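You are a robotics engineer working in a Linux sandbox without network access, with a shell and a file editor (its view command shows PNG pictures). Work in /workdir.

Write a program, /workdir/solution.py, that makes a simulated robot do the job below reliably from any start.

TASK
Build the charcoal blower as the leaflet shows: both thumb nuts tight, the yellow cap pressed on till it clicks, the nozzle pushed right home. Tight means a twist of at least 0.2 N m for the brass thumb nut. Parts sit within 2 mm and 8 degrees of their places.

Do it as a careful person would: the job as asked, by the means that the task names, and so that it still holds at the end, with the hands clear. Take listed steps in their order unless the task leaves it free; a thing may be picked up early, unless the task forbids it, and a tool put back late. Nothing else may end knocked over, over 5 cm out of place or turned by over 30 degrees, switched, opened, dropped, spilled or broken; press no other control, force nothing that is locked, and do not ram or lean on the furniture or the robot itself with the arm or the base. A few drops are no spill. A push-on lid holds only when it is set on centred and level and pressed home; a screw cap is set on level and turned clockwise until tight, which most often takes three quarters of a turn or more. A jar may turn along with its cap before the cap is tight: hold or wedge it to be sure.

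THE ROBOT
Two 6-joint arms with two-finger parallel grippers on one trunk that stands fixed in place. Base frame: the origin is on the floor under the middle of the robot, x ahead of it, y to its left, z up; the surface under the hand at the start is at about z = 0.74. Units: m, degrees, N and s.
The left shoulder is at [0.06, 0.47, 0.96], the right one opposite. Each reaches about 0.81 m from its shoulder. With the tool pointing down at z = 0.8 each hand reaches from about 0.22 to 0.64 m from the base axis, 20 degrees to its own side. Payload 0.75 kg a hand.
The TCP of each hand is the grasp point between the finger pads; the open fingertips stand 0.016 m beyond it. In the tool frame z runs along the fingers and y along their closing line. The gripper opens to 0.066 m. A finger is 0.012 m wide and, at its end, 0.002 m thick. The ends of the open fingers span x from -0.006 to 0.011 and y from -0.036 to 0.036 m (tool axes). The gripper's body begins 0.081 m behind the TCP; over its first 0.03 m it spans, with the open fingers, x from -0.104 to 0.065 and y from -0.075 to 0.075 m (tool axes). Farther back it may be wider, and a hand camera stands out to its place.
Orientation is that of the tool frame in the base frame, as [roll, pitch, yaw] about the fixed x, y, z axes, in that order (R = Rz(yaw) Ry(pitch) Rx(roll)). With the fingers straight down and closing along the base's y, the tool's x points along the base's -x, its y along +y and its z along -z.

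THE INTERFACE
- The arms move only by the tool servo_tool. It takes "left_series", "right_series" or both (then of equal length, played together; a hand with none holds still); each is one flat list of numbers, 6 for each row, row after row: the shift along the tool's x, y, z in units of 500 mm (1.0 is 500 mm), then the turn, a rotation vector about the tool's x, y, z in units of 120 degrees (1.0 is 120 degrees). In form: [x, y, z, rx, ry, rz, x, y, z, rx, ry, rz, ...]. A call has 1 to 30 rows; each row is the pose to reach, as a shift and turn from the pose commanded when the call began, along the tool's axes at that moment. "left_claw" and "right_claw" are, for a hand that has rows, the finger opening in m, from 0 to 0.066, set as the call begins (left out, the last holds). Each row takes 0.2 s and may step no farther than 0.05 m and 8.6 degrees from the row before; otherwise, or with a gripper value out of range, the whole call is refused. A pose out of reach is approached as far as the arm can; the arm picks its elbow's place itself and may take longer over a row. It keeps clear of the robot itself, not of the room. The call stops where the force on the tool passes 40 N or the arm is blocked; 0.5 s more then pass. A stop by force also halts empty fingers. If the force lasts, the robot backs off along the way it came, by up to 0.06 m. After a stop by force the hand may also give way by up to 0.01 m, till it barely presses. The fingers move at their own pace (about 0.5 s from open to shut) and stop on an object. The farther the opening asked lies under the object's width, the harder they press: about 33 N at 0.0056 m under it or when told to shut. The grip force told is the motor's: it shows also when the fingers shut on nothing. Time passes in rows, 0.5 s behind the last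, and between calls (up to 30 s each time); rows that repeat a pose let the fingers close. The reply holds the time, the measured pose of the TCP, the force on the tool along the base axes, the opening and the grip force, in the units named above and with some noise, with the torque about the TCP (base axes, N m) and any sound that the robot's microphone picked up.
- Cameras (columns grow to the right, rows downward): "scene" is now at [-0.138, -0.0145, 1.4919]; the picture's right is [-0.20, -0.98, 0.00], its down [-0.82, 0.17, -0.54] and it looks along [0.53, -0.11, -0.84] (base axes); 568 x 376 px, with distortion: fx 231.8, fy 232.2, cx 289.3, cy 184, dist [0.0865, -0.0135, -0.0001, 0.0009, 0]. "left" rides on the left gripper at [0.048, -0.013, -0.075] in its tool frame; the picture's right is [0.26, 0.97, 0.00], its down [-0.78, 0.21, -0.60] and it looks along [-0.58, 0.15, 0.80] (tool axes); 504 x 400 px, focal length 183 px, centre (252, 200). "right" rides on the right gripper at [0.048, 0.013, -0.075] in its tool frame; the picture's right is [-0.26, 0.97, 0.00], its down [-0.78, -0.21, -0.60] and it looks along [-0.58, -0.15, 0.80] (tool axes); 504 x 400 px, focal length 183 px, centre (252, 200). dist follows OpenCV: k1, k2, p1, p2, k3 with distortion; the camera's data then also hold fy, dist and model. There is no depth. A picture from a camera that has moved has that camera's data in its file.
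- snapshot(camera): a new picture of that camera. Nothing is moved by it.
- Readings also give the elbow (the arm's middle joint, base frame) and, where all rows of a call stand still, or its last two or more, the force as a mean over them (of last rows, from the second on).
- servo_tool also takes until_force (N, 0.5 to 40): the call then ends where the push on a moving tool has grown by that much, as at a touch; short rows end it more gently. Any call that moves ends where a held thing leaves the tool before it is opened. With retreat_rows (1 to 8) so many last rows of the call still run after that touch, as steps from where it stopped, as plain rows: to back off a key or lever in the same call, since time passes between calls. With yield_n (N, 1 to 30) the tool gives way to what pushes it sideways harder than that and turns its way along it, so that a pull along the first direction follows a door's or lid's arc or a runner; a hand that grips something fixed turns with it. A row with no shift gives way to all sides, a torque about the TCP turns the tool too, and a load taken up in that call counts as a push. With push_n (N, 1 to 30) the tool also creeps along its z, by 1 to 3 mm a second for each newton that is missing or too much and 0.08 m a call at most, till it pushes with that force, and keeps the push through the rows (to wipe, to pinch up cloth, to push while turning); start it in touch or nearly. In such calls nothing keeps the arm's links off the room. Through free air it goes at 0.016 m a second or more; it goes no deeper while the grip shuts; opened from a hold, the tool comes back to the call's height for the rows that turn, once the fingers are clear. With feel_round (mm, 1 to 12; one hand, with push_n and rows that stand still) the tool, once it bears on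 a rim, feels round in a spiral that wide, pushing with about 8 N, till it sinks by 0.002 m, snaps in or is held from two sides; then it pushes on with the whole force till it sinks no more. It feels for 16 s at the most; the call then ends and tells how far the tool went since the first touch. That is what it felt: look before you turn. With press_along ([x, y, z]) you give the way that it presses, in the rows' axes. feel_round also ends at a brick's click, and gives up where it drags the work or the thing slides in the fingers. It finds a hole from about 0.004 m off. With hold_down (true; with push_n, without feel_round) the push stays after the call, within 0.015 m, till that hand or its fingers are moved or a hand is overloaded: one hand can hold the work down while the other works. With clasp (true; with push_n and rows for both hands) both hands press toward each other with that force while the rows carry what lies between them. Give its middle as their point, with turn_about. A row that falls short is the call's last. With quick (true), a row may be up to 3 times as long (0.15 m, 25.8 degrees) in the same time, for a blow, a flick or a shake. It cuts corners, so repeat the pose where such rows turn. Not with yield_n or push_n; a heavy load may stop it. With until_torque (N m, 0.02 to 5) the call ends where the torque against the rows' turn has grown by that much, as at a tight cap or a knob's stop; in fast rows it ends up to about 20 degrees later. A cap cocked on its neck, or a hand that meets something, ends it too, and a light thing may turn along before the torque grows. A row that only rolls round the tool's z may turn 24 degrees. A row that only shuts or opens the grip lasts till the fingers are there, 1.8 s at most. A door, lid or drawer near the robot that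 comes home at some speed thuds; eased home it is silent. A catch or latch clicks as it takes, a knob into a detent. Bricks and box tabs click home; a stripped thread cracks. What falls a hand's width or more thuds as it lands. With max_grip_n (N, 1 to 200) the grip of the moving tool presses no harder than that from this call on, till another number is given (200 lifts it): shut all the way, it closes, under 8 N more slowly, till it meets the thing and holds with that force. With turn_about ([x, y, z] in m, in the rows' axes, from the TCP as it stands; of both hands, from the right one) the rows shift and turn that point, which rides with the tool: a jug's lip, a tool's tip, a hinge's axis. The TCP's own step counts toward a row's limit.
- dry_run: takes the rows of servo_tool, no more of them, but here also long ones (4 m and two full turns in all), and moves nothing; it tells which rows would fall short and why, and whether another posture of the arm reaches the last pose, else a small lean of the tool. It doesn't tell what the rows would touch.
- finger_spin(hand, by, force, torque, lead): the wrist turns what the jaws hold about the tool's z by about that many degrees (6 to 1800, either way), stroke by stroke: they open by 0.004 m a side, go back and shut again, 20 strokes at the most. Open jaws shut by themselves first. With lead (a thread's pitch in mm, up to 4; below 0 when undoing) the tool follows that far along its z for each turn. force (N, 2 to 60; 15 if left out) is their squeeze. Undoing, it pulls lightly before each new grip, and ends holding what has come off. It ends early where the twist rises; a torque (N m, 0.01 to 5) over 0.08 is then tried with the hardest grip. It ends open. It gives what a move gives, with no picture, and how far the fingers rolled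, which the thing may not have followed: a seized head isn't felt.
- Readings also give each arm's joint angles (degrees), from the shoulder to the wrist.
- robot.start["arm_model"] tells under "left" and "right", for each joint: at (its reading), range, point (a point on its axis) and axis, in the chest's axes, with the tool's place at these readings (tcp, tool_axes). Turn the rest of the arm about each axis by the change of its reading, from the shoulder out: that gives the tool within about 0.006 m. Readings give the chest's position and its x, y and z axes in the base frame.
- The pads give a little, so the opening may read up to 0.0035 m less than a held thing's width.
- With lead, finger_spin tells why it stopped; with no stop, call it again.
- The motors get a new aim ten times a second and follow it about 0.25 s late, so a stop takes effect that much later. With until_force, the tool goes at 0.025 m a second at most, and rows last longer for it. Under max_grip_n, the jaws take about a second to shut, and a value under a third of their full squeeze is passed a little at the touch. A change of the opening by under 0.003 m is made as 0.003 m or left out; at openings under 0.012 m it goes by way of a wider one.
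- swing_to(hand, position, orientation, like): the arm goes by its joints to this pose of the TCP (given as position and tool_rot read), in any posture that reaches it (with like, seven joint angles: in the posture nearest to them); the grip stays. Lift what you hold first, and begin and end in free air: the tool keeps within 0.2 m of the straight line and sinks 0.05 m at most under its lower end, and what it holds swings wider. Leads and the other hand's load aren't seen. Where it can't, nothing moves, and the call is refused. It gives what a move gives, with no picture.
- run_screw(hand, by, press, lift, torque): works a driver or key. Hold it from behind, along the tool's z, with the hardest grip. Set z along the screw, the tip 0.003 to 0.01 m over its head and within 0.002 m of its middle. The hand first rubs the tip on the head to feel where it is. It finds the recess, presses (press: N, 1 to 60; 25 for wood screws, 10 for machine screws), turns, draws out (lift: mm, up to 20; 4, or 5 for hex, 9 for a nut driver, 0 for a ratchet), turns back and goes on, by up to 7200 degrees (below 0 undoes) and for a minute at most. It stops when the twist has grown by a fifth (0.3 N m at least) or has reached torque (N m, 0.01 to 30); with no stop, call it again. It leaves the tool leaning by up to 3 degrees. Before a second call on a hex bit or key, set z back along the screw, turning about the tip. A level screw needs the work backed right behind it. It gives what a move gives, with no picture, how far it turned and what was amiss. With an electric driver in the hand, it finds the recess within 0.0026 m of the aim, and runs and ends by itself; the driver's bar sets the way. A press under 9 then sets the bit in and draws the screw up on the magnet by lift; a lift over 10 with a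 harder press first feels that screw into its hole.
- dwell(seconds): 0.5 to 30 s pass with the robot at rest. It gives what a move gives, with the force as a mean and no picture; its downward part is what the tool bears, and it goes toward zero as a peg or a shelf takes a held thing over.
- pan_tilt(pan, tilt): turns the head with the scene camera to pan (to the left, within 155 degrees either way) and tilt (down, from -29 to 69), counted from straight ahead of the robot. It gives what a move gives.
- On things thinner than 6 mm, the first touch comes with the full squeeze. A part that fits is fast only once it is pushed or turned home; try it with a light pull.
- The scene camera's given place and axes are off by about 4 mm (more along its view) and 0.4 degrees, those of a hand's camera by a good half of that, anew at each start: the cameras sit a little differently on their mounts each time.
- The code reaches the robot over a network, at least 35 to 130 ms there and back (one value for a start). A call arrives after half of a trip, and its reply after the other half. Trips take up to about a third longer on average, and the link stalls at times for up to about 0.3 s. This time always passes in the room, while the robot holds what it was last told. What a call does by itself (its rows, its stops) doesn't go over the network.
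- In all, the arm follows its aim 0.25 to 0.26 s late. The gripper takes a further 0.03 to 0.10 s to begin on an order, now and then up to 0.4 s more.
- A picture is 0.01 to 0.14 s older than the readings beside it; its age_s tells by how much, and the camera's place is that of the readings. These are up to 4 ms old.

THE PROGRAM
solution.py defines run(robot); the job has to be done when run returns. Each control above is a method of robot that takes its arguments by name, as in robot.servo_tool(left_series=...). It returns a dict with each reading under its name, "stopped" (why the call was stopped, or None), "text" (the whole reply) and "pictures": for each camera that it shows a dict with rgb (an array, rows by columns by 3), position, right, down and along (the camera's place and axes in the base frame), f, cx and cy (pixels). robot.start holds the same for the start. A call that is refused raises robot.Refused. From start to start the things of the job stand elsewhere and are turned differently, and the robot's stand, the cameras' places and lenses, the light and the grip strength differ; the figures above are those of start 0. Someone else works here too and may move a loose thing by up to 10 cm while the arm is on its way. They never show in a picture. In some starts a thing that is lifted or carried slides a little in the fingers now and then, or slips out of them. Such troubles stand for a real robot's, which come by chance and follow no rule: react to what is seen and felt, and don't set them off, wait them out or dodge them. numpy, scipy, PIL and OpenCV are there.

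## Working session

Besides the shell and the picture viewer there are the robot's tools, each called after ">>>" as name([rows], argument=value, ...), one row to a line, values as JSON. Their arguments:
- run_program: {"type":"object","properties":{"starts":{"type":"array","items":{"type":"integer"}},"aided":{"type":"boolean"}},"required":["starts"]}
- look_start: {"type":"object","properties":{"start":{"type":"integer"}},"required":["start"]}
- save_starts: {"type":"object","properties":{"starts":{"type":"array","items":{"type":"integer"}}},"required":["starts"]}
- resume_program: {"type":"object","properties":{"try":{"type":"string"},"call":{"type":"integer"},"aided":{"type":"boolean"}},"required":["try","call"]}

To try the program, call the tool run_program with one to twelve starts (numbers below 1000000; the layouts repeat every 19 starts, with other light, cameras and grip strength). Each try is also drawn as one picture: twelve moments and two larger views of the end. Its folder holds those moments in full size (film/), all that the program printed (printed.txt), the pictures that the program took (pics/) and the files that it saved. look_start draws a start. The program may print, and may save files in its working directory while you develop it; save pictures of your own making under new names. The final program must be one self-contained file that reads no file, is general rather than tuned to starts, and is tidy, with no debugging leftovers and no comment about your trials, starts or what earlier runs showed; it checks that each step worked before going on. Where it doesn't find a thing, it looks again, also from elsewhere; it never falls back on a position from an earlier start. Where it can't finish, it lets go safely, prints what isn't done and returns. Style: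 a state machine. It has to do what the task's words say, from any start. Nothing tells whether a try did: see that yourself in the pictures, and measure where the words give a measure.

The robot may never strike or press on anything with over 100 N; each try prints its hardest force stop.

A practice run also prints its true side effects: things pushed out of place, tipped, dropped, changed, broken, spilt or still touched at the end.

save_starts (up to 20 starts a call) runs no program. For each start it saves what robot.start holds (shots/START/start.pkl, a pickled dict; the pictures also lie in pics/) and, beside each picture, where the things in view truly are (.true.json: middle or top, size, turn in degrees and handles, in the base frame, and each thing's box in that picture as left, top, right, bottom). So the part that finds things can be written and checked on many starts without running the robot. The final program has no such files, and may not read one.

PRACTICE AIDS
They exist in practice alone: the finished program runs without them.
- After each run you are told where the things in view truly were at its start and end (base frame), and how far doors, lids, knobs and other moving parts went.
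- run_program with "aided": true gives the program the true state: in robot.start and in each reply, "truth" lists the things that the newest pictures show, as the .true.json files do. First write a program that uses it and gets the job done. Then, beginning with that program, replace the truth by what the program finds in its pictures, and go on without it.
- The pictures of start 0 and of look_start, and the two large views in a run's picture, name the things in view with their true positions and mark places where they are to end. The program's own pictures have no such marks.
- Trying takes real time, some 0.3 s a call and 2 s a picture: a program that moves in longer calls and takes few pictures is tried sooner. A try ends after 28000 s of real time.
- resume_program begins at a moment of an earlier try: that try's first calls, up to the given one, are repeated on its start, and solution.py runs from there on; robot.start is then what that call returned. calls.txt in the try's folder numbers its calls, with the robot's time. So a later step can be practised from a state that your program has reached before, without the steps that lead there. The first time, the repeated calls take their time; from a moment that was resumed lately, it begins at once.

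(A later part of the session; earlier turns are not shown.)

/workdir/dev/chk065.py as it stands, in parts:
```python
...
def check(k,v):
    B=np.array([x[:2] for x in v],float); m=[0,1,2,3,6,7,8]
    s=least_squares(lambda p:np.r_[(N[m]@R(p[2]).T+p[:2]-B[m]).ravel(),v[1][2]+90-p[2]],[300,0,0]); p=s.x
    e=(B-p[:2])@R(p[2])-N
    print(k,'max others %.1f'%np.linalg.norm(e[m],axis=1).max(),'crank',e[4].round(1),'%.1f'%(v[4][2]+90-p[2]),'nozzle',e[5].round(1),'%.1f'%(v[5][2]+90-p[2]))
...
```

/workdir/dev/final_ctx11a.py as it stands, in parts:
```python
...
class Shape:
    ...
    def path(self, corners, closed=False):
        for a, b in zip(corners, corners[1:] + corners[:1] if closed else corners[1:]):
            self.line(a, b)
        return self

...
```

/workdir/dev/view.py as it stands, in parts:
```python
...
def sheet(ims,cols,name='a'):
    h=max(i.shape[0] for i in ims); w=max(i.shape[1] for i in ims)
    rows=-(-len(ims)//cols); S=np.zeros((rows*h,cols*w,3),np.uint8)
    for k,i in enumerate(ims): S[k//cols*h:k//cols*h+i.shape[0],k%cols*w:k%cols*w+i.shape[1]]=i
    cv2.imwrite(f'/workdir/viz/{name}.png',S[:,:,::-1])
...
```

```bash
cd /workdir && cat src/80_job.py
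```

```text
# ---------------------------------------------------------------- the job

WORK_PLACE = level(0.31, -0.01, TABLE, 6)
SHAKEN = spread(np.array([1, 1, 0]), np.array([0, 0, 1]))
HOVER, PECK, SEATED = 4 * MM, 8 * MM, 2 * MM
TIGHT, STROKE, ROLL_PAD = 0.2, 250, np.array([1.5, 0.0, 12.0]) * MM
TOUR = ((10, 0.24, 10), (55, 0.28, 10), (55, 0.42, 15), (30, 0.42, 15), (5, 0.40, 15), (10, 0.52, 25), (35, 0.53, 25))


class Step(NamedTuple):
    """A part goes on its base, to a seat (mm and degrees). Coming along its way, it meets its pin so far (rise)
    before the seat. Some parts are then made fast, by the state named."""
    part: str
    base: str
    seat: tuple
    rise: float
    fasten: str = ""
    way: tuple = (0, 0, 1)
    leans: tuple = (0,)

    def place(self, distance=0.0):
        return level(*np.array(self.seat[:3]) * MM + distance * np.array(self.way), self.seat[3])


STEPS = (Step("bush", "case", (0, 0, 4.8, 0), 54.7 * MM),
         Step("fan", "case", (0, 0, 14.8, -90), 44.7 * MM),
         Step("plate", "case", (0, 0, 40.3, 0), 15.6 * MM),
         Step("nut", "case", (*STUDS[0], 43.8, 0), 12.1 * MM, "screw"),
         Step("nut", "case", (*STUDS[1], 43.8, 0), 12.1 * MM, "screw"),
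         Step("cream gear", "plate", (*SHORT_AXLE, 6, -90), 21.7 * MM),
         Step("red gear", "plate", (*TALL_AXLE, 17.6, -90), 32.0 * MM),
         Step("crank", "red gear", (0, 0, 9.2, 0), 11.6 * MM),
         Step("cap", "plate", (*TALL_AXLE, 39.8, 0), 9.8 * MM, "press"),
         Step("nozzle", "case", (-40, -84.8, 2, -90), 25.3 * MM, "push_home", (0, -1, 0), (12, 22, 30)))


class Job(Hands):
    """The state machine: each state is a method that gives the next state's name."""

    PATIENCE = 80

    def __init__(self, robot):
        super().__init__(robot)
        self.case, self.state = self.named("case")[0], "begin"
        self.done, self.effort, self.misses = 0, 0, 0
        self.grip, self.seat, self.fast, self.idle_twist = None, None, False, 0.1

    def run(self):
        while self.state:
            self.advance()

    def advance(self):
        self.effort += 1
        state = self.state if self.effort <= self.PATIENCE else "finish"
        try:
            self.state = getattr(self, state)()
        except Exception as trouble:
            print(f"Setback in {state}: {trouble}.")
            self.state = None if state == "finish" else "recover"

    # What the step at hand is about

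    def named(self, name):
        return [part for part in self.parts if part.name == name]

    @property
    def step(self):
        return STEPS[self.done]

    @property
    def base(self):
        return self.named(self.step.base)[0]

    def wanted(self):
        """The part for this step. Of the nuts, the left one goes first, to the left stud."""
        return max((part for part in self.named(self.step.part) if part.lying), key=lambda p: p.centre[1], default=None)

    def missing(self):
        """The lost parts that are worth a search now."""
        needed = ["case"] + [self.step.part] * (not self.wanted())
        return [part for part in self.parts if not part.known and (part.name in needed or part.searches < 2)]

    def work_zone(self):
        """The outlines that have to stay free for the case and the nozzle."""
        places, nozzle = (self.case.world, WORK_PLACE), self.named("nozzle")[0]
        final = places[0] if self.case_in_place() else WORK_PLACE
        return [np.vstack([self.case.footprint(place) for place in (places[0], final)]),
                np.vstack([nozzle.footprint(final @ STEPS[-1].place(distance)) for distance in (0, 0.05)])]

    def case_in_place(self):
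        miss, leeway = twist_between(WORK_PLACE, self.case.world), 1.7 if self.done else 1.0
        return norm(miss[:2]) < 0.025 * leeway and abs(miss[5]) < math.radians(14) * leeway

    def in_the_way(self):
        spared, zone = (self.case, self.wanted() if self.case_in_place() else None), self.work_zone()
        return [part for part in self.parts if part.lying and part not in spared
                and min(gap_between(outline, part.footprint()) for outline in zone) < 0.015]

    def blower_shows(self):
        """Whether the last picture showed the case or what the earlier steps have put on it."""
        return any(part.match for part in self.parts if self.case in part.chain() and part is not self.grip.part)

    def confirm_blower(self):
        if not self.blower_shows():
            self.case.known = False
            raise Setback("the case doesn't show where it was")

    def goal(self, distance):
        """The tool's pose with the held part so far from its seat. A level way is entered from above."""
        step, arm = self.step, self.grip.arm
        lift = max(0.0, distance - step.rise - HOVER) * (1 - step.way[2])
        place = self.base.world @ shifted(self.seat, distance * np.array(step.way) + lift * UP)
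        tool = self.tool_for(arm, place)
        if not self.grip.part.period:
            tool = self.tool_for(arm, place @ level(0, 0, 0, yaw_of(place @ self.grip.tool) - yaw_of(tool)))
        return tool

    def offset(self):
        """How far the part is from its seat: along its way, and off it."""
        offset = (inverse(self.base.world) @ self.grip.part.world)[:3, 3] - self.seat[:3, 3]
        return float(offset @ self.step.way), norm(np.cross(offset, self.step.way))

    def on_pin(self, leeway):
        distance, off = self.offset()
        return distance < self.step.rise + leeway and off < HOVER

    def leave(self, distance):
        """Let go of the held part, which now rests on its base so far from its seat."""
        step, part, arm = self.step, self.grip.part, self.grip.arm
        self.belief.attach(part, self.base)
        turned = wrap(yaw_of(part.local) - step.seat[3], part.period or 360)
        part.local = step.place(distance) @ level(0, 0, 0, turned)
        self.belief.reset(part, spread(0.3 + np.array(step.way) ** 2, np.array([1.0, 1.0, 4])))
        self.belief.loosen(self.case, SHAKEN)
        arm.held, self.fast = None, not step.fasten
        arm.grip(self.grip.opening)

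    def park(self, part, onward=None):
        """Move the part to a free place, if it can be got at."""
        plan = self.planner.parking(part, self.work_zone(), onward)
        return self.move(*plan) if plan else self.make_room(part)

    def make_room(self, part):
        """Move a neighbour away from the part: a loose one, or else the case."""
        around = (part.footprint()[:, None] + 0.05 * DIRECTIONS.T).reshape(-1, 2)
        gaps = [(gap_between(around, other.footprint()), other) for other in self.parts
                if other.lying and other not in (part, self.case)]
        for gap, other in sorted(gaps, key=rating):
            if gap < 0.02 and (plan := self.planner.parking(other, self.work_zone() + [around])):
                return self.move(*plan)
        if part is not self.case and gap_between(around, self.case.footprint()) < -0.03:
            away = heading(self.case.world[:3, 3] - part.centre)
            place = shifted(self.case.world, (*polar(0.05, away), 0))
            if norm((place - WORK_PLACE)[:2, 3]) < 0.09 and (grip := self.planner.drawing(self.case, place)):
                return self.draw(grip, place)
        self.effort += self.PATIENCE // 4
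        part.known = part is self.case
        raise Setback(f"the {part.name} can't be got at")

    # States: finding the parts and making room

    def begin(self):
        for arm in self.rig.arms:
            self.sight.look(arm, self.rig.robot.start["pictures"][arm.side])
        for arm in self.rig.arms:
            arm.swing(arm.aim(arm.joints_for(self.home(arm))))
        return "search"

    def take_stock(self):
        if self.done == len(STEPS):
            return "finish"
        if self.case.known and self.grip and self.grip.part.parent is self.base:
            return "check"
        if self.missing():
            return "search"
        self.planner.survey()
        if self.in_the_way():
            return "clear_way"
        return "fetch" if self.case_in_place() else "draw_case"

    def search(self):
        """Look over the table, first where the missing parts were, and each time from other places."""
        missing = self.missing()
        rounds = max((part.searches for part in missing), default=0)
        if rounds >= 4:
            return "finish"
        aside, height = ((0, 0.16), (12, 0.135), (-6, 0.19), (6, 0.135))[rounds]
        for part in missing:
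            for place in (part.world if part.once_seen else None, part.hint):
                if not part.known and place is not None:
                    self.look_at(part, place, 5 * aside)
        last = missing[0].centre if missing else np.zeros(3)
        for arm in sorted(self.rig.arms, key=lambda arm: norm(arm.shoulder - last)):
            views = [self.over_table(arm, inward + aside, reach, height, lean) for inward, reach, lean in TOUR]
            for view in sorted(views, key=lambda view: norm(apply(view, (0, 0, height)) - last)):
                if self.done + self.effort > 2 and not self.missing():
                    return "take_stock"
                self.travel(arm, view, claw=OPEN)
                self.look(arm)
        for part in self.missing():
            part.searches += 1
            part.lose()
        return "take_stock"

    def clear_way(self):
        self.park(min(self.in_the_way(), key=lambda part: part.centre[0]))
        return "take_stock"

    def draw_case(self):
        """Slide the case to where both hands can work on it from straight above."""
        grip = self.planner.drawing(self.case, WORK_PLACE)
        if grip:
            self.draw(grip, WORK_PLACE)
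        else:
            self.make_room(self.case)
        return "take_stock"

    # States: mounting a part

    def fetch(self):
        part, step = self.wanted(), self.step
        if part.tipped:
            self.park(part)
            return "take_stock"
        seats = [self.base.world @ step.place() @ level(0, 0, 0, yaw) for yaw in range(0, 360, part.period or 15)]
        onward = self.planner.grips(part, seats, step.leans, rough=False)
        if not onward:
            return "draw_case"
        _, grip, place = self.planner.best_of(onward, part.world, self.planner.obstacles(part))
        if not grip:
            self.park(part, onward)
            return "take_stock"
        self.grip, self.seat, self.misses = grip, inverse(self.base.world) @ place, 0
        self.take(grip)
        if step.fasten and self.on_pin(-PECK / 2):
            self.leave(self.offset()[0])
            return "check"
        self.lift(grip.arm)
        return "line_up"

    def line_up(self):
        """Hold the part just before its pin, by what the camera sees of both."""
        arm, part, rise = self.grip.arm, self.grip.part, self.step.rise
        self.travel(arm, self.goal(rise + 0.025))
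        self.belief.loosen(part, spread(0.5, 1.0))
        self.look(arm)
        if not part.match:
            raise Setback(f"the {part.name} doesn't show in the fingers")
        self.confirm_blower()
        arm.go(self.goal(rise + 2 * HOVER), pace=0.008)
        for looks in range(5):
            self.look(arm)
            if looks > 1 and self.offset()[1] < 0.6 * MM:
                break
            arm.settle(self.goal(rise + HOVER), part.local[:3, 3])
        return "enter"

    def enter(self):
        """Move the part onto its pin; if it lands on the pin's end instead, line it up anew."""
        arm, step = self.grip.arm, self.step
        self.rig.heard = ""
        arm.go(self.goal(step.rise - PECK), pace=0.002)
        self.look(arm)
        if self.offset()[0] > step.rise - 3 * MM:
            arm.go(self.goal(step.rise + HOVER), pace=0.004)
            self.belief.loosen(self.case, SHAKEN)
            self.misses += 1
            if self.misses > 2:
                raise Setback(f"the {step.part} doesn't go on")
            return "line_up"
        if step.fasten in ("screw", "press"):
            self.leave(self.offset()[0])
            return "check"
        return "slide_on"

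    def slide_on(self):
        """Move the part on to its seat, a little at a time. Where it sticks, ease it and turn it to and fro."""
        arm, part, seat = self.grip.arm, self.grip.part, self.seat
        twists = [0.0] + [degrees * 12 * MM / part.radius for degrees in (8, -8, 16, -16)]
        while twists:
            distance = self.offset()[0]
            arm.go(self.goal(max(distance - PECK, -SEATED)), pace=0.003)
            if distance < PECK - SEATED or self.offset()[0] > distance - 3 * MM:
                self.look(arm)
                if self.offset()[0] < 0.75 * SEATED:
                    self.leave(0.0)
                    return "check"
                if self.offset()[0] > distance - 3 * MM:
                    self.seat = seat @ level(0, 0, 0, twists.pop(0))
                    arm.go(self.goal(self.offset()[0] + 1.5 * MM), pace=0.003)
        if self.offset()[0] > 2 * SEATED:
            raise Setback(f"the {part.name} sticks before its seat")
        self.leave(self.offset()[0])
        return "check"

    def check(self):
        """Look at the part on its base, from up to three sides, before making it fast or going on."""
        arm, part, step = self.grip.arm, self.grip.part, self.step
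        arm.go(backed_off(arm.pose, 0.05), pace=0.015)
        self.look(arm)
        for aside in (-25, 25):
            if not (part.match and self.blower_shows()):
                axes = pointing_down(heading(part.centre - arm.shoulder) + aside)
                self.travel(arm, pose(part.centre + 0.075 * UP, axes) @ pose((0.015, 0, 0)), claw=OPEN)
                self.look(arm)
        self.confirm_blower()
        distance, off = self.offset()
        if not part.match or off > 1.5 * SEATED or distance > (step.rise if step.fasten else SEATED):
            self.belief.attach(part, None)
            if not part.match:
                part.lose(easing=0)
            raise Setback(f"the {part.name} isn't in its place")
        if not self.fast or distance > SEATED:
            return step.fasten
        self.done, self.effort, self.grip = self.done + 1, 0, None
        return "take_stock"

    # States: making a part fast

    def regrip_nut(self):
        """Wind the open hand back, centre it on the nut, and shut it."""
        arm, nut = self.grip.arm, self.grip.part

        def target():
            return pose(apply(nut.world, (0, 0, 8.2 * MM)), pointing_down(yaw_of(arm.pose))) @ pose(-ROLL_PAD)

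        arm.grip(self.grip.opening)
        if norm(target()[:3, 3] - arm.pose[:3, 3]) > 0.01:
            arm.go(shifted(target(), 0.025 * UP), shifted(target(), 2 * MM * UP), pace=0.012)
        arm.anchor()
        if arm.roll(-STROKE / 2 - arm.q[5], until_torque=0.3):
            raise Setback("a finger has caught on something")
        self.belief.loosen(nut, spread(np.array([0, 0, 0.6]), 0))
        self.belief.loosen(self.case, SHAKEN)
        self.look(arm)
        arm.settle(target(), ROLL_PAD, within=1.0 * MM)
        arm.grip(0.0)
        if not self.grip.least < arm.gap < self.grip.width + 3 * MM:
            raise Setback("the fingers missed the nut")

    def screw(self):
        """Run the nut down in strokes, till the twist rises over what the wrist needs by itself.
        The hand bears down lightly until the thread has caught."""
        arm, running = self.grip.arm, []
        for stroke in range(14):
            self.regrip_nut()
            if stroke < 2 and self.offset()[0] > 2 * SEATED:
                arm.push(arm.pose, ROLL_PAD, -1.5 * UP)
            stopped = arm.roll(STROKE, pace=10, until_torque=0.15)
            if stopped or running and arm.twist > self.idle_twist + 0.1:
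                return "tighten"
            running.append(arm.twist)
            self.idle_twist = np.median(running + [0.1])
        raise Setback("the nut doesn't run down")

    def tighten(self):
        """Turn the nut on by little steps till it has borne well over the twist asked; grip anew if the pads slip."""
        arm, borne = self.grip.arm, 0.0
        for margin in (1.5, 1.5, 1.3, 1.15):
            self.regrip_nut()
            gap = arm.gap
            for _ in range(20):
                arm.roll(4, pace=2)
                twist = arm.twist - self.idle_twist
                borne = max(borne, twist)
                if twist > 1.75 * TIGHT or arm.gap < gap - 1.5 * MM:
                    break
            if borne > margin * TIGHT:
                self.fast = True
                arm.grip(self.grip.opening)
                return "check"
        return "screw"

    def clicked(self):
        return "snap" in self.rig.heard or "click" in self.rig.heard

    def press(self):
        """Press on the cap with the shut fingertips, ever harder, till it clicks."""
        arm, cap = self.grip.arm, self.grip.part
        target = pose(apply(cap.world, (0, 0, 15 * MM)), arm.pose[:3, :3]) @ pose(-FINGERTIPS)
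        arm.go(shifted(target, 0.02 * UP), claw=0.0, pace=0.012)
        arm.go(shifted(target, HOVER * UP), pace=0.008)
        arm.settle(shifted(target, SEATED * UP), FINGERTIPS, within=1.0 * MM)
        with arm.in_touch():
            for force in range(2, 30, 3):
                arm.push(target, FINGERTIPS, -force * UP)
                if self.clicked():
                    break
        if not self.clicked():
            raise Setback("the cap hasn't clicked")
        cap.local, self.fast = self.step.place(), True
        self.belief.reset(cap, spread(0.3, 1.0))
        arm.go(backed_off(arm.pose, 0.01), claw=OPEN, pace=0.008)
        return "check"

    def push_home(self):
        """Take the nozzle as it has settled, and push it up against the case."""
        arm, nozzle = self.grip.arm, self.grip.part
        self.reach(self.grip)
        arm.grip(0.0)
        if not self.grip.least < arm.gap < self.grip.width + 3 * MM:
            raise Setback("the fingers missed the nozzle")
        way = self.case.world[:3, :3] @ self.step.way
        with arm.in_touch():
            arm.go(shifted(arm.pose, -way * (max(self.offset()[0], 0) + HOVER)), pace=0.002)
            arm.grip(self.grip.opening)
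        self.belief.loosen(self.case, 2 * SHAKEN)
        self.belief.loosen(nozzle, spread(np.array([1.5, 0, 0]), 0))
        self.fast = True
        return "check"

    # States: when something has gone wrong, and at the end

    def recover(self):
        """Free the hand that moved last. What it still holds is set aside; what it has lost is sought."""
        arm = self.rig.moved
        self.planner.mishaps.append((arm, arm.pose))
        grip, mounting = arm.held, arm.held and arm.held is self.grip
        on_pin = mounting and self.on_pin(2 * HOVER)
        if not grip:
            arm.grip(arm.gap + 0.012)
            arm.go(at_height(arm.pose, min(arm.pose[2, 3] + 0.05, TABLE + 0.2)), pace=0.015)
            self.look(arm)
        elif arm.gap > grip.least and grip.part is not self.case:
            if on_pin:
                arm.go(self.goal(self.step.rise + 2 * HOVER), pace=0.004)
            plan = self.planner.parking(grip.part, self.work_zone())
            if not plan:
                return "finish"
            self.put_down(*plan)
        elif on_pin:
            self.leave(0.0)
        else:
            self.let_go(arm)
        return "take_stock"

    def finish(self):
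        """Put down what is held, take both hands clear, and tell how far the job has got."""
        for arm in sorted(self.rig.arms, key=lambda arm: arm is not self.rig.moved):
            with contextlib.suppress(Setback):
                if arm.held:
                    self.rig.moved = arm
                    self.recover()
            with contextlib.suppress(Setback):
                if arm.held:
                    self.let_go(arm)
            with contextlib.suppress(Setback):
                self.rest(arm)
        left = [step.part for step in STEPS[self.done:]]
        print(f"Not done: the {', the '.join(left)}." if left else "The blower is built.")
        return None


def run(robot):
    Job(robot).run()
```

>>> run_program(starts=[297,298,299,300,301,302,303,304,305,306,307,308], aided=false)

```text
start 297: the program ran to its end; ended at 1088 s after 712 calls; force stops 0; side effects: none; picture: runs/066_start297/film.png
truly, at the start (base frame, m): bronze bush middle [0.413, -0.135, 0.745], turned 35.0 degrees; fan wheel middle [0.417, 0.247, 0.761], turned -106.0 degrees; blower side plate middle [0.622, 0.321, 0.765], turned -50.0 degrees; cream double gear middle [0.363, 0.053, 0.75], turned 92.0 degrees; red crank gear middle [0.506, -0.313, 0.75], turned -161.0 degrees; blower crank middle [0.602, -0.173, 0.761], turned -55.0 degrees; blower nozzle middle [0.651, -0.353, 0.757], turned 3.0 degrees; brass thumb nut middle [0.432, 0.128, 0.747], turned -100.0 degrees; brass thumb nut middle [0.461, -0.053, 0.747], turned -132.0 degrees; yellow crank cap middle [0.51, -0.139, 0.747], turned 93.0 degrees; blue blower case middle [0.587, 0.005, 0.77], turned -90.0 degrees
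truly, at the end (base frame, m): fan wheel middle [0.304, 0.001, 0.776], turned -154.0 degrees; blower side plate middle [0.299, -0.008, 0.805], turned -83.0 degrees; cream double gear middle [0.3, 0.035, 0.797], turned 96.0 degrees; red crank gear middle [0.335, 0.018, 0.809], turned -83.0 degrees; blower crank middle [0.338, -0.006, 0.829], turned -83.0 degrees; blower nozzle middle [0.281, -0.133, 0.758], turned -83.0 degrees; brass thumb nut middle [0.24, 0.034, 0.791], turned -164.0 degrees; brass thumb nut middle [0.349, -0.056, 0.792], turned 142.0 degrees; yellow crank cap middle [0.335, 0.018, 0.829], turned 161.0 degrees; blue faucet lever middle [0.478, 0.552, 0.746], turned -140.0 degrees; blue gland nut middle [0.46, 0.64, 0.748], turned -90.0 degrees; brass spindle middle [0.57, 0.56, 0.766], turned -90.0 degrees
Setback in clear_way: the cream gear lies elsewhere.
The blower is built.

start 298: the program ran to its end; ended at 1157 s after 754 calls; force stops 0; side effects: none; picture: runs/066_start298/film.png
truly, at the start (base frame, m): bronze bush middle [0.461, -0.238, 0.745], turned -63.0 degrees; fan wheel middle [0.39, 0.351, 0.761], turned -63.0 degrees; blower side plate middle [0.58, 0.332, 0.765], turned 83.0 degrees; cream double gear middle [0.463, 0.098, 0.75], turned 178.0 degrees; red crank gear middle [0.466, -0.165, 0.75], turned 110.0 degrees; blower crank middle [0.586, -0.276, 0.761], turned 98.0 degrees; blower nozzle middle [0.594, -0.125, 0.757], turned -141.0 degrees; brass thumb nut middle [0.434, 0.182, 0.747], turned -58.0 degrees; brass thumb nut middle [0.492, 0.223, 0.747], turned -24.0 degrees; yellow crank cap middle [0.377, -0.045, 0.747], turned 175.0 degrees; blue blower case middle [0.587, 0.055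, 0.77], turned -90.0 degrees
truly, at the end (base frame, m): fan wheel middle [0.304, 0.02, 0.776], turned -114.0 degrees; blower side plate middle [0.3, 0.011, 0.805], turned -78.0 degrees; cream double gear middle [0.298, 0.054, 0.797], turned 101.0 degrees; red crank gear middle [0.333, 0.04, 0.809], turned 102.0 degrees; blower crank middle [0.339, 0.016, 0.829], turned -78.0 degrees; blower nozzle middle [0.291, -0.115, 0.758], turned -78.0 degrees; brass thumb nut middle [0.353, -0.033, 0.792], turned -34.0 degrees; brass thumb nut middle [0.238, 0.049, 0.791], turned -114.0 degrees; yellow crank cap middle [0.334, 0.04, 0.829], turned 143.0 degrees; blue faucet lever middle [0.478, 0.602, 0.746], turned -140.0 degrees; blue gland nut middle [0.46, 0.69, 0.748], turned -90.0 degrees; brass spindle middle [0.57, 0.61, 0.766], turned -90.0 degrees; black seat ring middle [0.55, 0.68, 0.745], turned -90.0 degrees
The blower is built.

start 299: the program ran to its end; ended at 1121 s after 740 calls; force stops 0; side effects: none; picture: runs/066_start299/film.png
truly, at the start (base frame, m): bronze bush middle [0.361, 0.112, 0.745], turned 92.0 degrees; fan wheel middle [0.32, 0.214, 0.761], turned -133.0 degrees; blower side plate middle [0.592, 0.309, 0.765], turned -19.0 degrees; cream double gear middle [0.522, -0.368, 0.75], turned 94.0 degrees; red crank gear middle [0.287, -0.112, 0.75], turned 175.0 degrees; blower crank middle [0.766, -0.278, 0.761], turned 7.0 degrees; blower nozzle middle [0.65, -0.293, 0.757], turned 127.0 degrees; brass thumb nut middle [0.412, 0.011, 0.747], turned 41.0 degrees; brass thumb nut middle [0.324, 0.017, 0.747], turned -146.0 degrees; yellow crank cap middle [0.434, -0.104, 0.747], turned -104.0 degrees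; blue blower case middle [0.587, -0.045, 0.77], turned -90.0 degrees; blue faucet lever middle [0.478, 0.502, 0.746], turned -140.0 degrees
truly, at the end (base frame, m): fan wheel middle [0.304, -0.003, 0.776], turned -156.0 degrees; blower side plate middle [0.299, -0.011, 0.805], turned -85.0 degrees; cream double gear middle [0.301, 0.03, 0.797], turned -85.0 degrees; red crank gear middle [0.335, 0.014, 0.809], turned -175.0 degrees; blower crank middle [0.338, -0.011, 0.829], turned -85.0 degrees; blower nozzle middle [0.276, -0.136, 0.758], turned -84.0 degrees; brass thumb nut middle [0.241, 0.033, 0.791], turned -22.0 degrees; brass thumb nut middle [0.346, -0.061, 0.792], turned 143.0 degrees; yellow crank cap middle [0.335, 0.014, 0.828], turned -54.0 degrees; blue faucet lever middle [0.478, 0.502, 0.746], turned -140.0 degrees; blue gland nut middle [0.46, 0.59, 0.748], turned -90.0 degrees; brass spindle middle [0.57, 0.51, 0.766], turned -90.0 degrees; black seat ring middle [0.55, 0.58, 0.745], turned -90.0 degrees
The blower is built.

start 300: the program ran to its end; ended at 1291 s after 894 calls; force stops 0; side effects: none; picture: runs/066_start300/film.png
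truly, at the start (base frame, m): bronze bush middle [0.476, -0.293, 0.745], turned -140.0 degrees; fan wheel middle [0.504, 0.239, 0.761], turned -146.0 degrees; blower side plate middle [0.668, 0.257, 0.765], turned 8.0 degrees; cream double gear middle [0.358, -0.229, 0.75], turned -92.0 degrees; red crank gear middle [0.318, -0.11, 0.75], turned 113.0 degrees; blower crank middle [0.538, -0.372, 0.761], turned -131.0 degrees; blower nozzle middle [0.623, -0.227, 0.757], turned -110.0 degrees; brass thumb nut middle [0.408, 0.079, 0.747], turned 116.0 degrees; brass thumb nut middle [0.525, 0.105, 0.747], turned -169.0 degrees; yellow crank cap middle [0.45, -0.033, 0.747], turned 148.0 degrees; blue blower case middle [0.587, -0.045, 0.77], turned -90.0 degrees
truly, at the end (base frame, m): fan wheel middle [0.302, -0.003, 0.776], turned 160.0 degrees; blower side plate middle [0.296, -0.01, 0.805], turned -93.0 degrees; cream double gear middle [0.304, 0.031, 0.797], turned -93.0 degrees; red crank gear middle [0.335, 0.01, 0.809], turned 178.0 degrees; blower crank middle [0.335, -0.015, 0.829], turned -92.0 degrees; blower nozzle middle [0.257, -0.131, 0.758], turned -92.0 degrees; brass thumb nut middle [0.336, -0.066, 0.791], turned 91.0 degrees; brass thumb nut middle [0.244, 0.041, 0.791], turned 157.0 degrees; yellow crank cap middle [0.335, 0.01, 0.828], turned 147.0 degrees; blue faucet lever middle [0.478, 0.502, 0.746], turned -140.0 degrees; blue gland nut middle [0.46, 0.59, 0.748], turned -90.0 degrees; brass spindle middle [0.57, 0.51, 0.766], turned -90.0 degrees; black seat ring middle [0.55, 0.58, 0.745], turned -90.0 degrees
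The blower is built.

start 301: the program ran to its end; ended at 1135 s after 764 calls; force stops 0; side effects: none; picture: runs/066_start301/film.png
truly, at the start (base frame, m): bronze bush middle [0.469, 0.099, 0.745], turned 71.0 degrees; fan wheel middle [0.459, 0.257, 0.761], turned 83.0 degrees; blower side plate middle [0.642, 0.231, 0.765], turned -99.0 degrees; cream double gear middle [0.443, -0.258, 0.75], turned -172.0 degrees; red crank gear middle [0.432, -0.01, 0.75], turned 122.0 degrees; blower crank middle [0.487, -0.115, 0.761], turned -45.0 degrees; blower nozzle middle [0.567, -0.271, 0.757], turned -131.0 degrees; brass thumb nut middle [0.402, 0.117, 0.747], turned -62.0 degrees; brass thumb nut middle [0.299, 0.11, 0.747], turned 66.0 degrees; yellow crank cap middle [0.357, 0.015, 0.747], turned -7.0 degrees; blue blower case middle [0.587, 0.055, 0.77], turned -90.0 degrees
truly, at the end (base frame, m): fan wheel middle [0.304, 0.003, 0.776], turned 28.0 degrees; blower side plate middle [0.299, -0.006, 0.805], turned -81.0 degrees; cream double gear middle [0.299, 0.036, 0.797], turned -82.0 degrees; red crank gear middle [0.334, 0.021, 0.809], turned -170.0 degrees; blower crank middle [0.337, -0.003, 0.829], turned -81.0 degrees; blower nozzle middle [0.284, -0.131, 0.758], turned -81.0 degrees; brass thumb nut middle [0.239, 0.034, 0.791], turned -126.0 degrees; brass thumb nut middle [0.35, -0.053, 0.792], turned 116.0 degrees; yellow crank cap middle [0.334, 0.021, 0.828], turned -29.0 degrees; blue faucet lever middle [0.478, 0.602, 0.746], turned -140.0 degrees; blue gland nut middle [0.46, 0.69, 0.748], turned -90.0 degrees; brass spindle middle [0.57, 0.61, 0.766], turned -90.0 degrees; black seat ring middle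 [0.55, 0.68, 0.745], turned -90.0 degrees
The blower is built.

start 302: the program ran to its end; ended at 1357 s after 941 calls; force stops 0; side effects: none; picture: runs/066_start302/film.png
truly, at the start (base frame, m): bronze bush middle [0.499, -0.38, 0.745], turned 30.0 degrees; fan wheel middle [0.334, 0.09, 0.761], turned 74.0 degrees; blower side plate middle [0.603, 0.322, 0.765], turned 140.0 degrees; cream double gear middle [0.458, -0.103, 0.75], turned -3.0 degrees; red crank gear middle [0.297, -0.234, 0.75], turned -74.0 degrees; blower crank middle [0.589, -0.253, 0.761], turned -146.0 degrees; blower nozzle middle [0.584, -0.356, 0.757], turned 94.0 degrees; brass thumb nut middle [0.595, 0.157, 0.747], turned -9.0 degrees; brass thumb nut middle [0.437, 0.07, 0.747], turned -22.0 degrees; yellow crank cap middle [0.395, -0.092, 0.747], turned -176.0 degrees; blue blower case middle [0.587, -0.045, 0.77], turned -90.0 degrees
truly, at the end (base frame, m): fan wheel middle [0.303, -0.004, 0.776], turned 50.0 degrees; blower side plate middle [0.296, -0.011, 0.805], turned -95.0 degrees; cream double gear middle [0.306, 0.03, 0.797], turned 85.0 degrees; red crank gear middle [0.337, 0.007, 0.809], turned -5.0 degrees; blower crank middle [0.334, -0.018, 0.829], turned -95.0 degrees; blower nozzle middle [0.253, -0.13, 0.758], turned -95.0 degrees; brass thumb nut middle [0.335, -0.069, 0.791], turned -85.0 degrees; brass thumb nut middle [0.248, 0.042, 0.791], turned -133.0 degrees; yellow crank cap middle [0.336, 0.007, 0.828], turned -136.0 degrees; blue faucet lever middle [0.478, 0.502, 0.746], turned -140.0 degrees; blue gland nut middle [0.46, 0.59, 0.748], turned -90.0 degrees; brass spindle middle [0.57, 0.51, 0.766], turned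 -90.0 degrees; black seat ring middle [0.55, 0.58, 0.745], turned -90.0 degrees
Setback in enter: the nut doesn't go on.
The blower is built.

start 303: the program ran to its end; ended at 1143 s after 738 calls; force stops 0; side effects: none; picture: runs/066_start303/film.png
truly, at the start (base frame, m): bronze bush middle [0.545, -0.389, 0.745], turned 66.0 degrees; fan wheel middle [0.505, 0.241, 0.761], turned -65.0 degrees; blower side plate middle [0.709, 0.245, 0.765], turned 73.0 degrees; cream double gear middle [0.586, -0.281, 0.75], turned 91.0 degrees; red crank gear middle [0.413, -0.194, 0.75], turned -59.0 degrees; blower crank middle [0.415, 0.007, 0.761], turned 81.0 degrees; blower nozzle middle [0.532, -0.215, 0.757], turned -179.0 degrees; brass thumb nut middle [0.447, 0.143, 0.747], turned -107.0 degrees; brass thumb nut middle [0.463, -0.077, 0.747], turned 32.0 degrees; yellow crank cap middle [0.313, -0.032, 0.747], turned -158.0 degrees; blue blower case middle [0.587, -0.045, 0.77], turned -90.0 degrees
truly, at the end (base frame, m): fan wheel middle [0.298, -0.01, 0.776], turned -125.0 degrees; blower side plate middle [0.292, -0.018, 0.805], turned -90.0 degrees; cream double gear middle [0.298, 0.023, 0.797], turned 90.0 degrees; red crank gear middle [0.331, 0.003, 0.809], turned 1.0 degrees; blower crank middle [0.331, -0.022, 0.829], turned -89.0 degrees; blower nozzle middle [0.26, -0.141, 0.758], turned -89.0 degrees; brass thumb nut middle [0.239, 0.03, 0.791], turned 170.0 degrees; brass thumb nut middle [0.335, -0.072, 0.791], turned 4.0 degrees; yellow crank cap middle [0.331, 0.003, 0.828], turned 172.0 degrees; blue faucet lever middle [0.478, 0.502, 0.746], turned -140.0 degrees; blue gland nut middle [0.46,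 0.59, 0.748], turned -90.0 degrees; brass spindle middle [0.57, 0.51, 0.766], turned -90.0 degrees; black seat ring middle [0.55, 0.58, 0.745], turned -90.0 degrees
The blower is built.

start 304: the program ran to its end; ended at 1302 s after 848 calls; force stops 0; side effects: none; picture: runs/066_start304/film.png
truly, at the start (base frame, m): bronze bush middle [0.462, -0.37, 0.745], turned -42.0 degrees; fan wheel middle [0.338, 0.226, 0.761], turned 71.0 degrees; blower side plate middle [0.589, 0.18, 0.765], turned -90.0 degrees; cream double gear middle [0.379, -0.292, 0.75], turned 47.0 degrees; red crank gear middle [0.595, -0.232, 0.75], turned -54.0 degrees; blower crank middle [0.375, -0.184, 0.761], turned -137.0 degrees; blower nozzle middle [0.686, -0.202, 0.757], turned -80.0 degrees; brass thumb nut middle [0.389, 0.078, 0.747], turned -101.0 degrees; brass thumb nut middle [0.443, 0.112, 0.747], turned -70.0 degrees; yellow crank cap middle [0.445, -0.021, 0.747], turned 111.0 degrees; blue blower case middle [0.587, -0.045, 0.77], turned -90.0 degrees
truly, at the end (base frame, m): fan wheel middle [0.294, 0.002, 0.776], turned 53.0 degrees; blower side plate middle [0.288, -0.006, 0.805], turned -89.0 degrees; cream double gear middle [0.293, 0.035, 0.797], turned -89.0 degrees; red crank gear middle [0.326, 0.016, 0.809], turned 92.0 degrees; blower crank middle [0.327, -0.009, 0.829], turned -88.0 degrees; blower nozzle middle [0.257, -0.129, 0.758], turned -89.0 degrees; brass thumb nut middle [0.234, 0.041, 0.791], turned 73.0 degrees; brass thumb nut middle [0.332, -0.059, 0.791], turned 116.0 degrees; yellow crank cap middle [0.326, 0.016, 0.828], turned 158.0 degrees; blue faucet lever middle [0.478, 0.502, 0.746], turned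 -140.0 degrees; blue gland nut middle [0.46, 0.59, 0.748], turned -90.0 degrees; brass spindle middle [0.57, 0.51, 0.766], turned -90.0 degrees; black seat ring middle [0.55, 0.58, 0.745], turned -90.0 degrees
The blower is built.

start 305: the program ran to its end; ended at 1336 s after 892 calls; force stops 0; side effects: none; picture: runs/066_start305/film.png
truly, at the start (base frame, m): bronze bush middle [0.412, -0.152, 0.745], turned 142.0 degrees; fan wheel middle [0.424, 0.405, 0.761], turned -17.0 degrees; blower side plate middle [0.61, 0.288, 0.765], turned -32.0 degrees; cream double gear middle [0.42, -0.077, 0.75], turned 87.0 degrees; red crank gear middle [0.658, -0.188, 0.75], turned -102.0 degrees; blower crank middle [0.512, -0.096, 0.761], turned -38.0 degrees; blower nozzle middle [0.624, -0.301, 0.757], turned 87.0 degrees; brass thumb nut middle [0.463, 0.163, 0.747], turned -33.0 degrees; brass thumb nut middle [0.352, 0.061, 0.747], turned -23.0 degrees; yellow crank cap middle [0.362, 0.114, 0.747], turned 161.0 degrees; blue blower case middle [0.587, 0.055, 0.77], turned -90.0 degrees
truly, at the end (base frame, m): fan wheel middle [0.311, -0.001, 0.776], turned -88.0 degrees; blower side plate middle [0.306, -0.009, 0.805], turned -89.0 degrees; cream double gear middle [0.31, 0.033, 0.797], turned 91.0 degrees; red crank gear middle [0.343, 0.013, 0.809], turned 1.0 degrees; blower crank middle [0.343, -0.012, 0.829], turned -89.0 degrees; blower nozzle middle [0.275, -0.132, 0.758], turned -88.0 degrees; brass thumb nut middle [0.251, 0.039, 0.791], turned -156.0 degrees; brass thumb nut middle [0.35, -0.062, 0.791], turned -83.0 degrees; yellow crank cap middle [0.343, 0.013, 0.828], turned 99.0 degrees; blue faucet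 lever middle [0.478, 0.602, 0.746], turned -140.0 degrees; blue gland nut middle [0.46, 0.69, 0.748], turned -90.0 degrees; brass spindle middle [0.57, 0.61, 0.766], turned -90.0 degrees; black seat ring middle [0.55, 0.68, 0.745], turned -90.0 degrees
Setback in fetch: the cap lies elsewhere.
The blower is built.

start 306: the program ran to its end; ended at 1213 s after 826 calls; force stops 0; side effects: none; picture: runs/066_start306/film.png
truly, at the start (base frame, m): bronze bush middle [0.429, 0.118, 0.745], turned -61.0 degrees; fan wheel middle [0.552, 0.271, 0.761], turned 41.0 degrees; blower side plate middle [0.749, 0.294, 0.765], turned 143.0 degrees; cream double gear middle [0.446, -0.178, 0.75], turned -80.0 degrees; red crank gear middle [0.296, -0.154, 0.75], turned -137.0 degrees; blower crank middle [0.608, -0.243, 0.761], turned -27.0 degrees; blower nozzle middle [0.488, -0.37, 0.757], turned -64.0 degrees; brass thumb nut middle [0.378, 0.082, 0.747], turned 15.0 degrees; brass thumb nut middle [0.472, -0.089, 0.747], turned 19.0 degrees; yellow crank cap middle [0.472, -0.238, 0.747], turned 172.0 degrees; blue blower case middle [0.587, -0.045, 0.77], turned -90.0 degrees
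truly, at the end (base frame, m): fan wheel middle [0.304, -0.002, 0.776], turned -14.0 degrees; blower side plate middle [0.299, -0.011, 0.805], turned -86.0 degrees; cream double gear middle [0.302, 0.031, 0.797], turned -86.0 degrees; red crank gear middle [0.335, 0.013, 0.809], turned -85.0 degrees; blower crank middle [0.338, -0.011, 0.829], turned -85.0 degrees; blower nozzle middle [0.273, -0.134, 0.758], turned -86.0 degrees; brass thumb nut middle [0.242, 0.035, 0.791], turned 11.0 degrees; brass thumb nut middle [0.345, -0.061, 0.791], turned 0.0 degrees; yellow crank cap middle [0.335, 0.013, 0.828], turned -125.0 degrees; blue faucet lever middle [0.478, 0.502, 0.746], turned -140.0 degrees; blue gland nut middle [0.46, 0.59, 0.748], turned -90.0 degrees; brass spindle middle [0.57, 0.51, 0.766], turned -90.0 degrees; black seat ring middle [0.55, 0.58, 0.745], turned -90.0 degrees
Setback in fetch: the plate has slipped in the fingers.
The blower is built.

start 307: the program ran to its end; ended at 1246 s after 803 calls; force stops 0; side effects: none; picture: runs/066_start307/film.png
truly, at the start (base frame, m): bronze bush middle [0.466, -0.41, 0.745], turned 83.0 degrees; fan wheel middle [0.463, 0.023, 0.761], turned 100.0 degrees; blower side plate middle [0.702, 0.195, 0.765], turned -22.0 degrees; cream double gear middle [0.491, -0.325, 0.75], turned 57.0 degrees; red crank gear middle [0.764, -0.43, 0.75], turned 11.0 degrees; blower crank middle [0.295, -0.325, 0.761], turned 49.0 degrees; blower nozzle middle [0.631, -0.429, 0.757], turned 56.0 degrees; brass thumb nut middle [0.327, -0.009, 0.747], turned -91.0 degrees; brass thumb nut middle [0.335, -0.144, 0.747], turned -165.0 degrees; yellow crank cap middle [0.403, -0.208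, 0.747], turned 164.0 degrees; blue blower case middle [0.587, -0.145, 0.77], turned -90.0 degrees; blue faucet lever middle [0.478, 0.402, 0.746], turned -140.0 degrees
truly, at the end (base frame, m): fan wheel middle [0.298, -0.013, 0.776], turned 89.0 degrees; blower side plate middle [0.292, -0.021, 0.805], turned -91.0 degrees; cream double gear middle [0.299, 0.02, 0.797], turned 88.0 degrees; red crank gear middle [0.331, -0.001, 0.809], turned 89.0 degrees; blower crank middle [0.331, -0.025, 0.829], turned -91.0 degrees; blower nozzle middle [0.256, -0.142, 0.758], turned -91.0 degrees; brass thumb nut middle [0.24, 0.029, 0.791], turned 166.0 degrees; brass thumb nut middle [0.334, -0.076, 0.791], turned -157.0 degrees; yellow crank cap middle [0.331, 0.0, 0.828], turned -134.0 degrees; blue gland nut middle [0.46, 0.49, 0.748], turned -90.0 degrees; blue faucet lever middle [0.478, 0.402, 0.746], turned -140.0 degrees; black seat ring middle [0.55, 0.48, 0.745], turned -90.0 degrees; brass spindle middle [0.57, 0.41, 0.766], turned -90.0 degrees
Setback in clear_way: the nut lies elsewhere.
The blower is built.

start 308: the program ran to its end; ended at 1118 s after 761 calls; force stops 0; side effects: none; picture: runs/066_start308/film.png
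truly, at the start (base frame, m): bronze bush middle [0.46, -0.002, 0.745], turned -36.0 degrees; fan wheel middle [0.314, 0.143, 0.761], turned 163.0 degrees; blower side plate middle [0.565, 0.286, 0.765], turned -6.0 degrees; cream double gear middle [0.583, -0.361, 0.75], turned -1.0 degrees; red crank gear middle [0.397, -0.271, 0.75], turned -152.0 degrees; blower crank middle [0.631, -0.213, 0.761], turned 99.0 degrees; blower nozzle middle [0.52, -0.268, 0.757], turned -144.0 degrees; brass thumb nut middle [0.515, 0.119, 0.747], turned -80.0 degrees; brass thumb nut middle [0.342, -0.075, 0.747], turned -32.0 degrees; yellow crank cap middle [0.462, -0.055, 0.747], turned 88.0 degrees; blue blower case middle [0.587, -0.045, 0.77], turned -90.0 degrees
truly, at the end (base frame, m): fan wheel middle [0.305, -0.009, 0.776], turned 130.0 degrees; blower side plate middle [0.299, -0.017, 0.805], turned -87.0 degrees; cream double gear middle [0.304, 0.025, 0.797], turned 93.0 degrees; red crank gear middle [0.337, 0.006, 0.809], turned -87.0 degrees; blower crank middle [0.338, -0.019, 0.829], turned -87.0 degrees; blower nozzle middle [0.272, -0.141, 0.758], turned -87.0 degrees; brass thumb nut middle [0.244, 0.029, 0.791], turned -157.0 degrees; brass thumb nut middle [0.345, -0.069, 0.791], turned -70.0 degrees; yellow crank cap middle [0.337, 0.006, 0.828], turned 136.0 degrees; blue faucet lever middle [0.478, 0.502, 0.746], turned -140.0 degrees; blue gland nut middle [0.46, 0.59, 0.748], turned -90.0 degrees; brass spindle middle [0.57, 0.51, 0.766], turned -90.0 degrees; black seat ring middle [0.55, 0.58, 0.745], turned -90.0 degrees
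The blower is built.
```

```bash
cd /workdir && cat > dev/chk066.py <<'E'
from chk065 import check
D={297:[(304,1),(299,-8,-83),(300,35),(335,18),(338,-6,-83),(281,-133,-83),(240,34),(349,-56),(335,18)],
298:[(304,20),(300,11,-78),(298,54),(333,40),(339,16,-78),(291,-115,-78),(238,49),(353,-33),(334,40)],
299:[(304,-3),(299,-11,-85),(301,30),(335,14),(338,-11,-85),(276,-136,-84),(241,33),(346,-61),(335,14)],
300:[(302,-3),(296,-10,-93),(304,31),(335,10),(335,-15,-92),(257,-131,-92),(244,41),(336,-66),(335,10)],
301:[(304,3),(299,-6,-81),(299,36),(334,21),(337,-3,-81),(284,-131,-81),(239,34),(350,-53),(334,21)],
302:[(303,-4),(296,-11,-95),(306,30),(337,7),(334,-18,-95),(253,-130,-95),(248,42),(335,-69),(336,7)],
303:[(298,-10),(292,-18,-90),(298,23),(331,3),(331,-22,-89),(260,-141,-89),(239,30),(335,-72),(331,3)],
304:[(294,2),(288,-6,-89),(293,35),(326,16),(327,-9,-88),(257,-129,-89),(234,41),(332,-59),(326,16)],
305:[(311,-1),(306,-9,-89),(310,33),(343,13),(343,-12,-89),(275,-132,-88),(251,39),(350,-62),(343,13)],
306:[(304,-2),(299,-11,-86),(302,31),(335,13),(338,-11,-85),(273,-134,-86),(242,35),(345,-61),(335,13)],
307:[(298,-13),(292,-21,-91),(299,20),(331,-1),(331,-25,-91),(256,-142,-91),(240,29),(334,-76),(331,0)],
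308:[(305,-9),(299,-17,-87),(304,25),(337,6),(338,-19,-87),(272,-141,-87),(244,29),(345,-69),(337,6)]}
for k,v in D.items(): check(k,v)
E
cd dev && python3 chk066.py; cd ..; ls runs/065_start296/film runs/065_start296/pics | head -40; ls runs/065_start296/pics | wc -l
```

```text
297 max others 0.6 crank [0.1 0.2] -0.2 nozzle [ 0.3 -0.7] -0.2
298 max others 0.7 crank [0.6 0. ] 0.5 nozzle [ 0.  -0.8] 0.5
299 max others 0.9 crank [ 0.7 -0.1] -0.1 nozzle [ 0.3 -1.1] 0.9
300 max others 0.7 crank [1.  0.1] 0.5 nozzle [ 0.8 -1.2] 0.5
301 max others 0.7 crank [-0.7  0.5] 0.2 nozzle [-0.2  0.1] 0.2
302 max others 0.7 crank [-0.5 -0.3] -0.1 nozzle [ 0.9 -0.9] -0.1
303 max others 0.8 crank [ 0.3 -0.4] 0.9 nozzle [ 1.7 -1.4] 0.9
304 max others 0.6 crank [ 0.4 -0.3] 0.7 nozzle [ 0.3 -0.7] -0.3
305 max others 0.7 crank [-0.9 -0.6] -0.3 nozzle [ 0.9 -1. ] 0.7
306 max others 0.9 crank [0.9 0.2] 1.1 nozzle [ 0.3 -0.1] 0.1
307 max others 0.7 crank [0.5 0.2] 0.2 nozzle [ 0.5 -0.4] 0.2
308 max others 0.5 crank [-0.2 -0.4] 0.3 nozzle [ 0.7 -1.2] 0.3
runs/065_start296/film:
00_0s.png
01_47s.png
02_94s.png
03_134s.png
04_218s.png
05_301s.png
06_467s.png
07_641s.png
08_790s.png
09_926s.png
10_1142s.png
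11_1282s.png

runs/065_start296/pics:
000_left.json
000_left.png
000_right.json
000_right.png
000_scene.json
000_scene.png
005_left.json
005_left.png
008_left.json
008_left.png
010_left.json
010_left.png
013_left.json
013_left.png
015_left.json
015_left.png
018_left.json
018_left.png
020_left.json
020_left.png
025_right.json
025_right.png
028_right.json
028_right.png
030_right.json
374
```

```bash
cd /workdir && grep -n "slipped" -B12 -A4 src/*.py | cut -c1-170
```

```text
src/40_arm.py-151-
src/40_arm.py-152-    def play(self, commands, claw=None, **options):
src/40_arm.py-153-        """Play these commands, one for each row; tells whether they ended at a torque that was asked for."""
src/40_arm.py-154-        self.rig.moved = self
src/40_arm.py-155-        if claw is not None:
src/40_arm.py-156-            options[self.side + "_claw"] = float(np.clip(claw, 0, OPEN))
src/40_arm.py-157-        for first in range(0, len(commands), 30):
src/40_arm.py-158-            batch = commands[first:first + 30]
src/40_arm.py-159-            rows = np.array([twist_between(self.command, command) for command in batch]) / self.ROW_UNITS
src/40_arm.py-160-            reply = self.rig.call("servo_tool", **{self.side + "_series": rows.ravel().tolist()}, **options)
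src/40_arm.py-161-            self.command = pose_at(self.side, self.q) if reply["stopped"] else batch[-1]
src/40_arm.py-162-            if self.held and self.gap < self.held.least:
src/40_arm.py:163:                raise Setback(f"the {self.held.part.name} has slipped in the fingers")
src/40_arm.py-164-            if reply["stopped"] and "until_torque" in options:
src/40_arm.py-165-                return True
src/40_arm.py-166-            if reply["stopped"]:
src/40_arm.py-167-                raise Setback(f"the {self.side} arm was {reply['stopped']}")
```

```bash
cd /workdir && cat > dev/sheet2.py <<'E'
import sys,glob,os
from PIL import Image,ImageDraw
d,a,b=sys.argv[1],int(sys.argv[2]),int(sys.argv[3]); w=int(sys.argv[4]) if len(sys.argv)>4 else 168
fs=sorted((int(os.path.basename(f).split('_')[0]),f) for f in glob.glob(f'runs/{d}/pics/*.png'))
fs=[(n,f) for n,f in fs if a<=n<=b]; h=w*400//504; c=1344//w
S=Image.new('RGB',(c*w,-(-len(fs)//c)*h))
for i,(n,f) in enumerate(fs):
    im=Image.open(f).convert('RGB').resize((w,h),Image.LANCZOS); ImageDraw.Draw(im).text((2,2),os.path.basename(f)[:-4],fill=(255,255,0)); S.paste(im,(i%c*w,i//c*h))
S.save('viz/sheet.png'); print(len(fs))
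E
python3 dev/sheet2.py 065_start296 610 740
```

```text
23
```

View /workdir/viz/sheet.png

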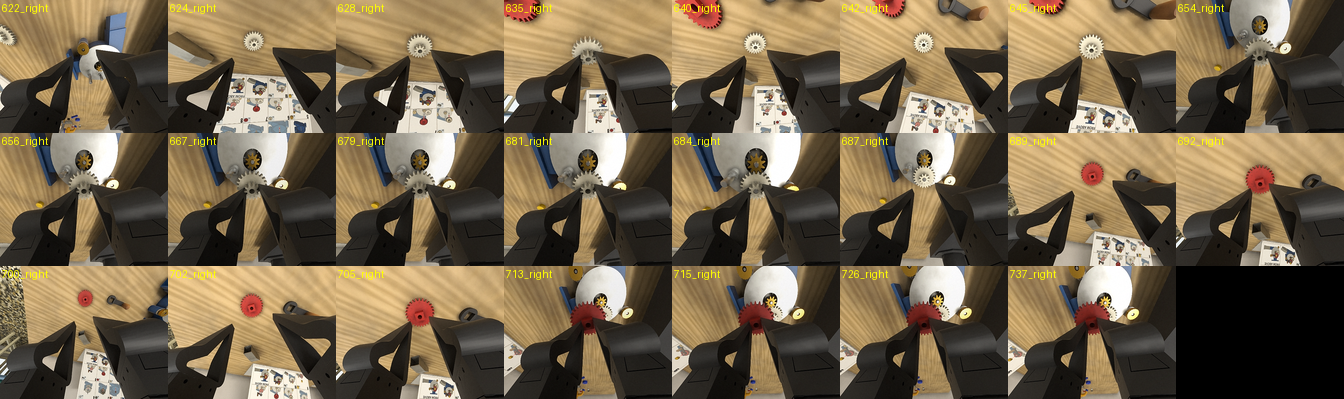

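```bash
cd /workdir && python3 dev/sheet2.py 065_start295 690 800 && cp viz/sheet.png viz/sheet_a.png && python3 dev/sheet2.py 065_start290 230 400 && cp viz/sheet.png viz/sheet_b.png
```

```text
21
36
```

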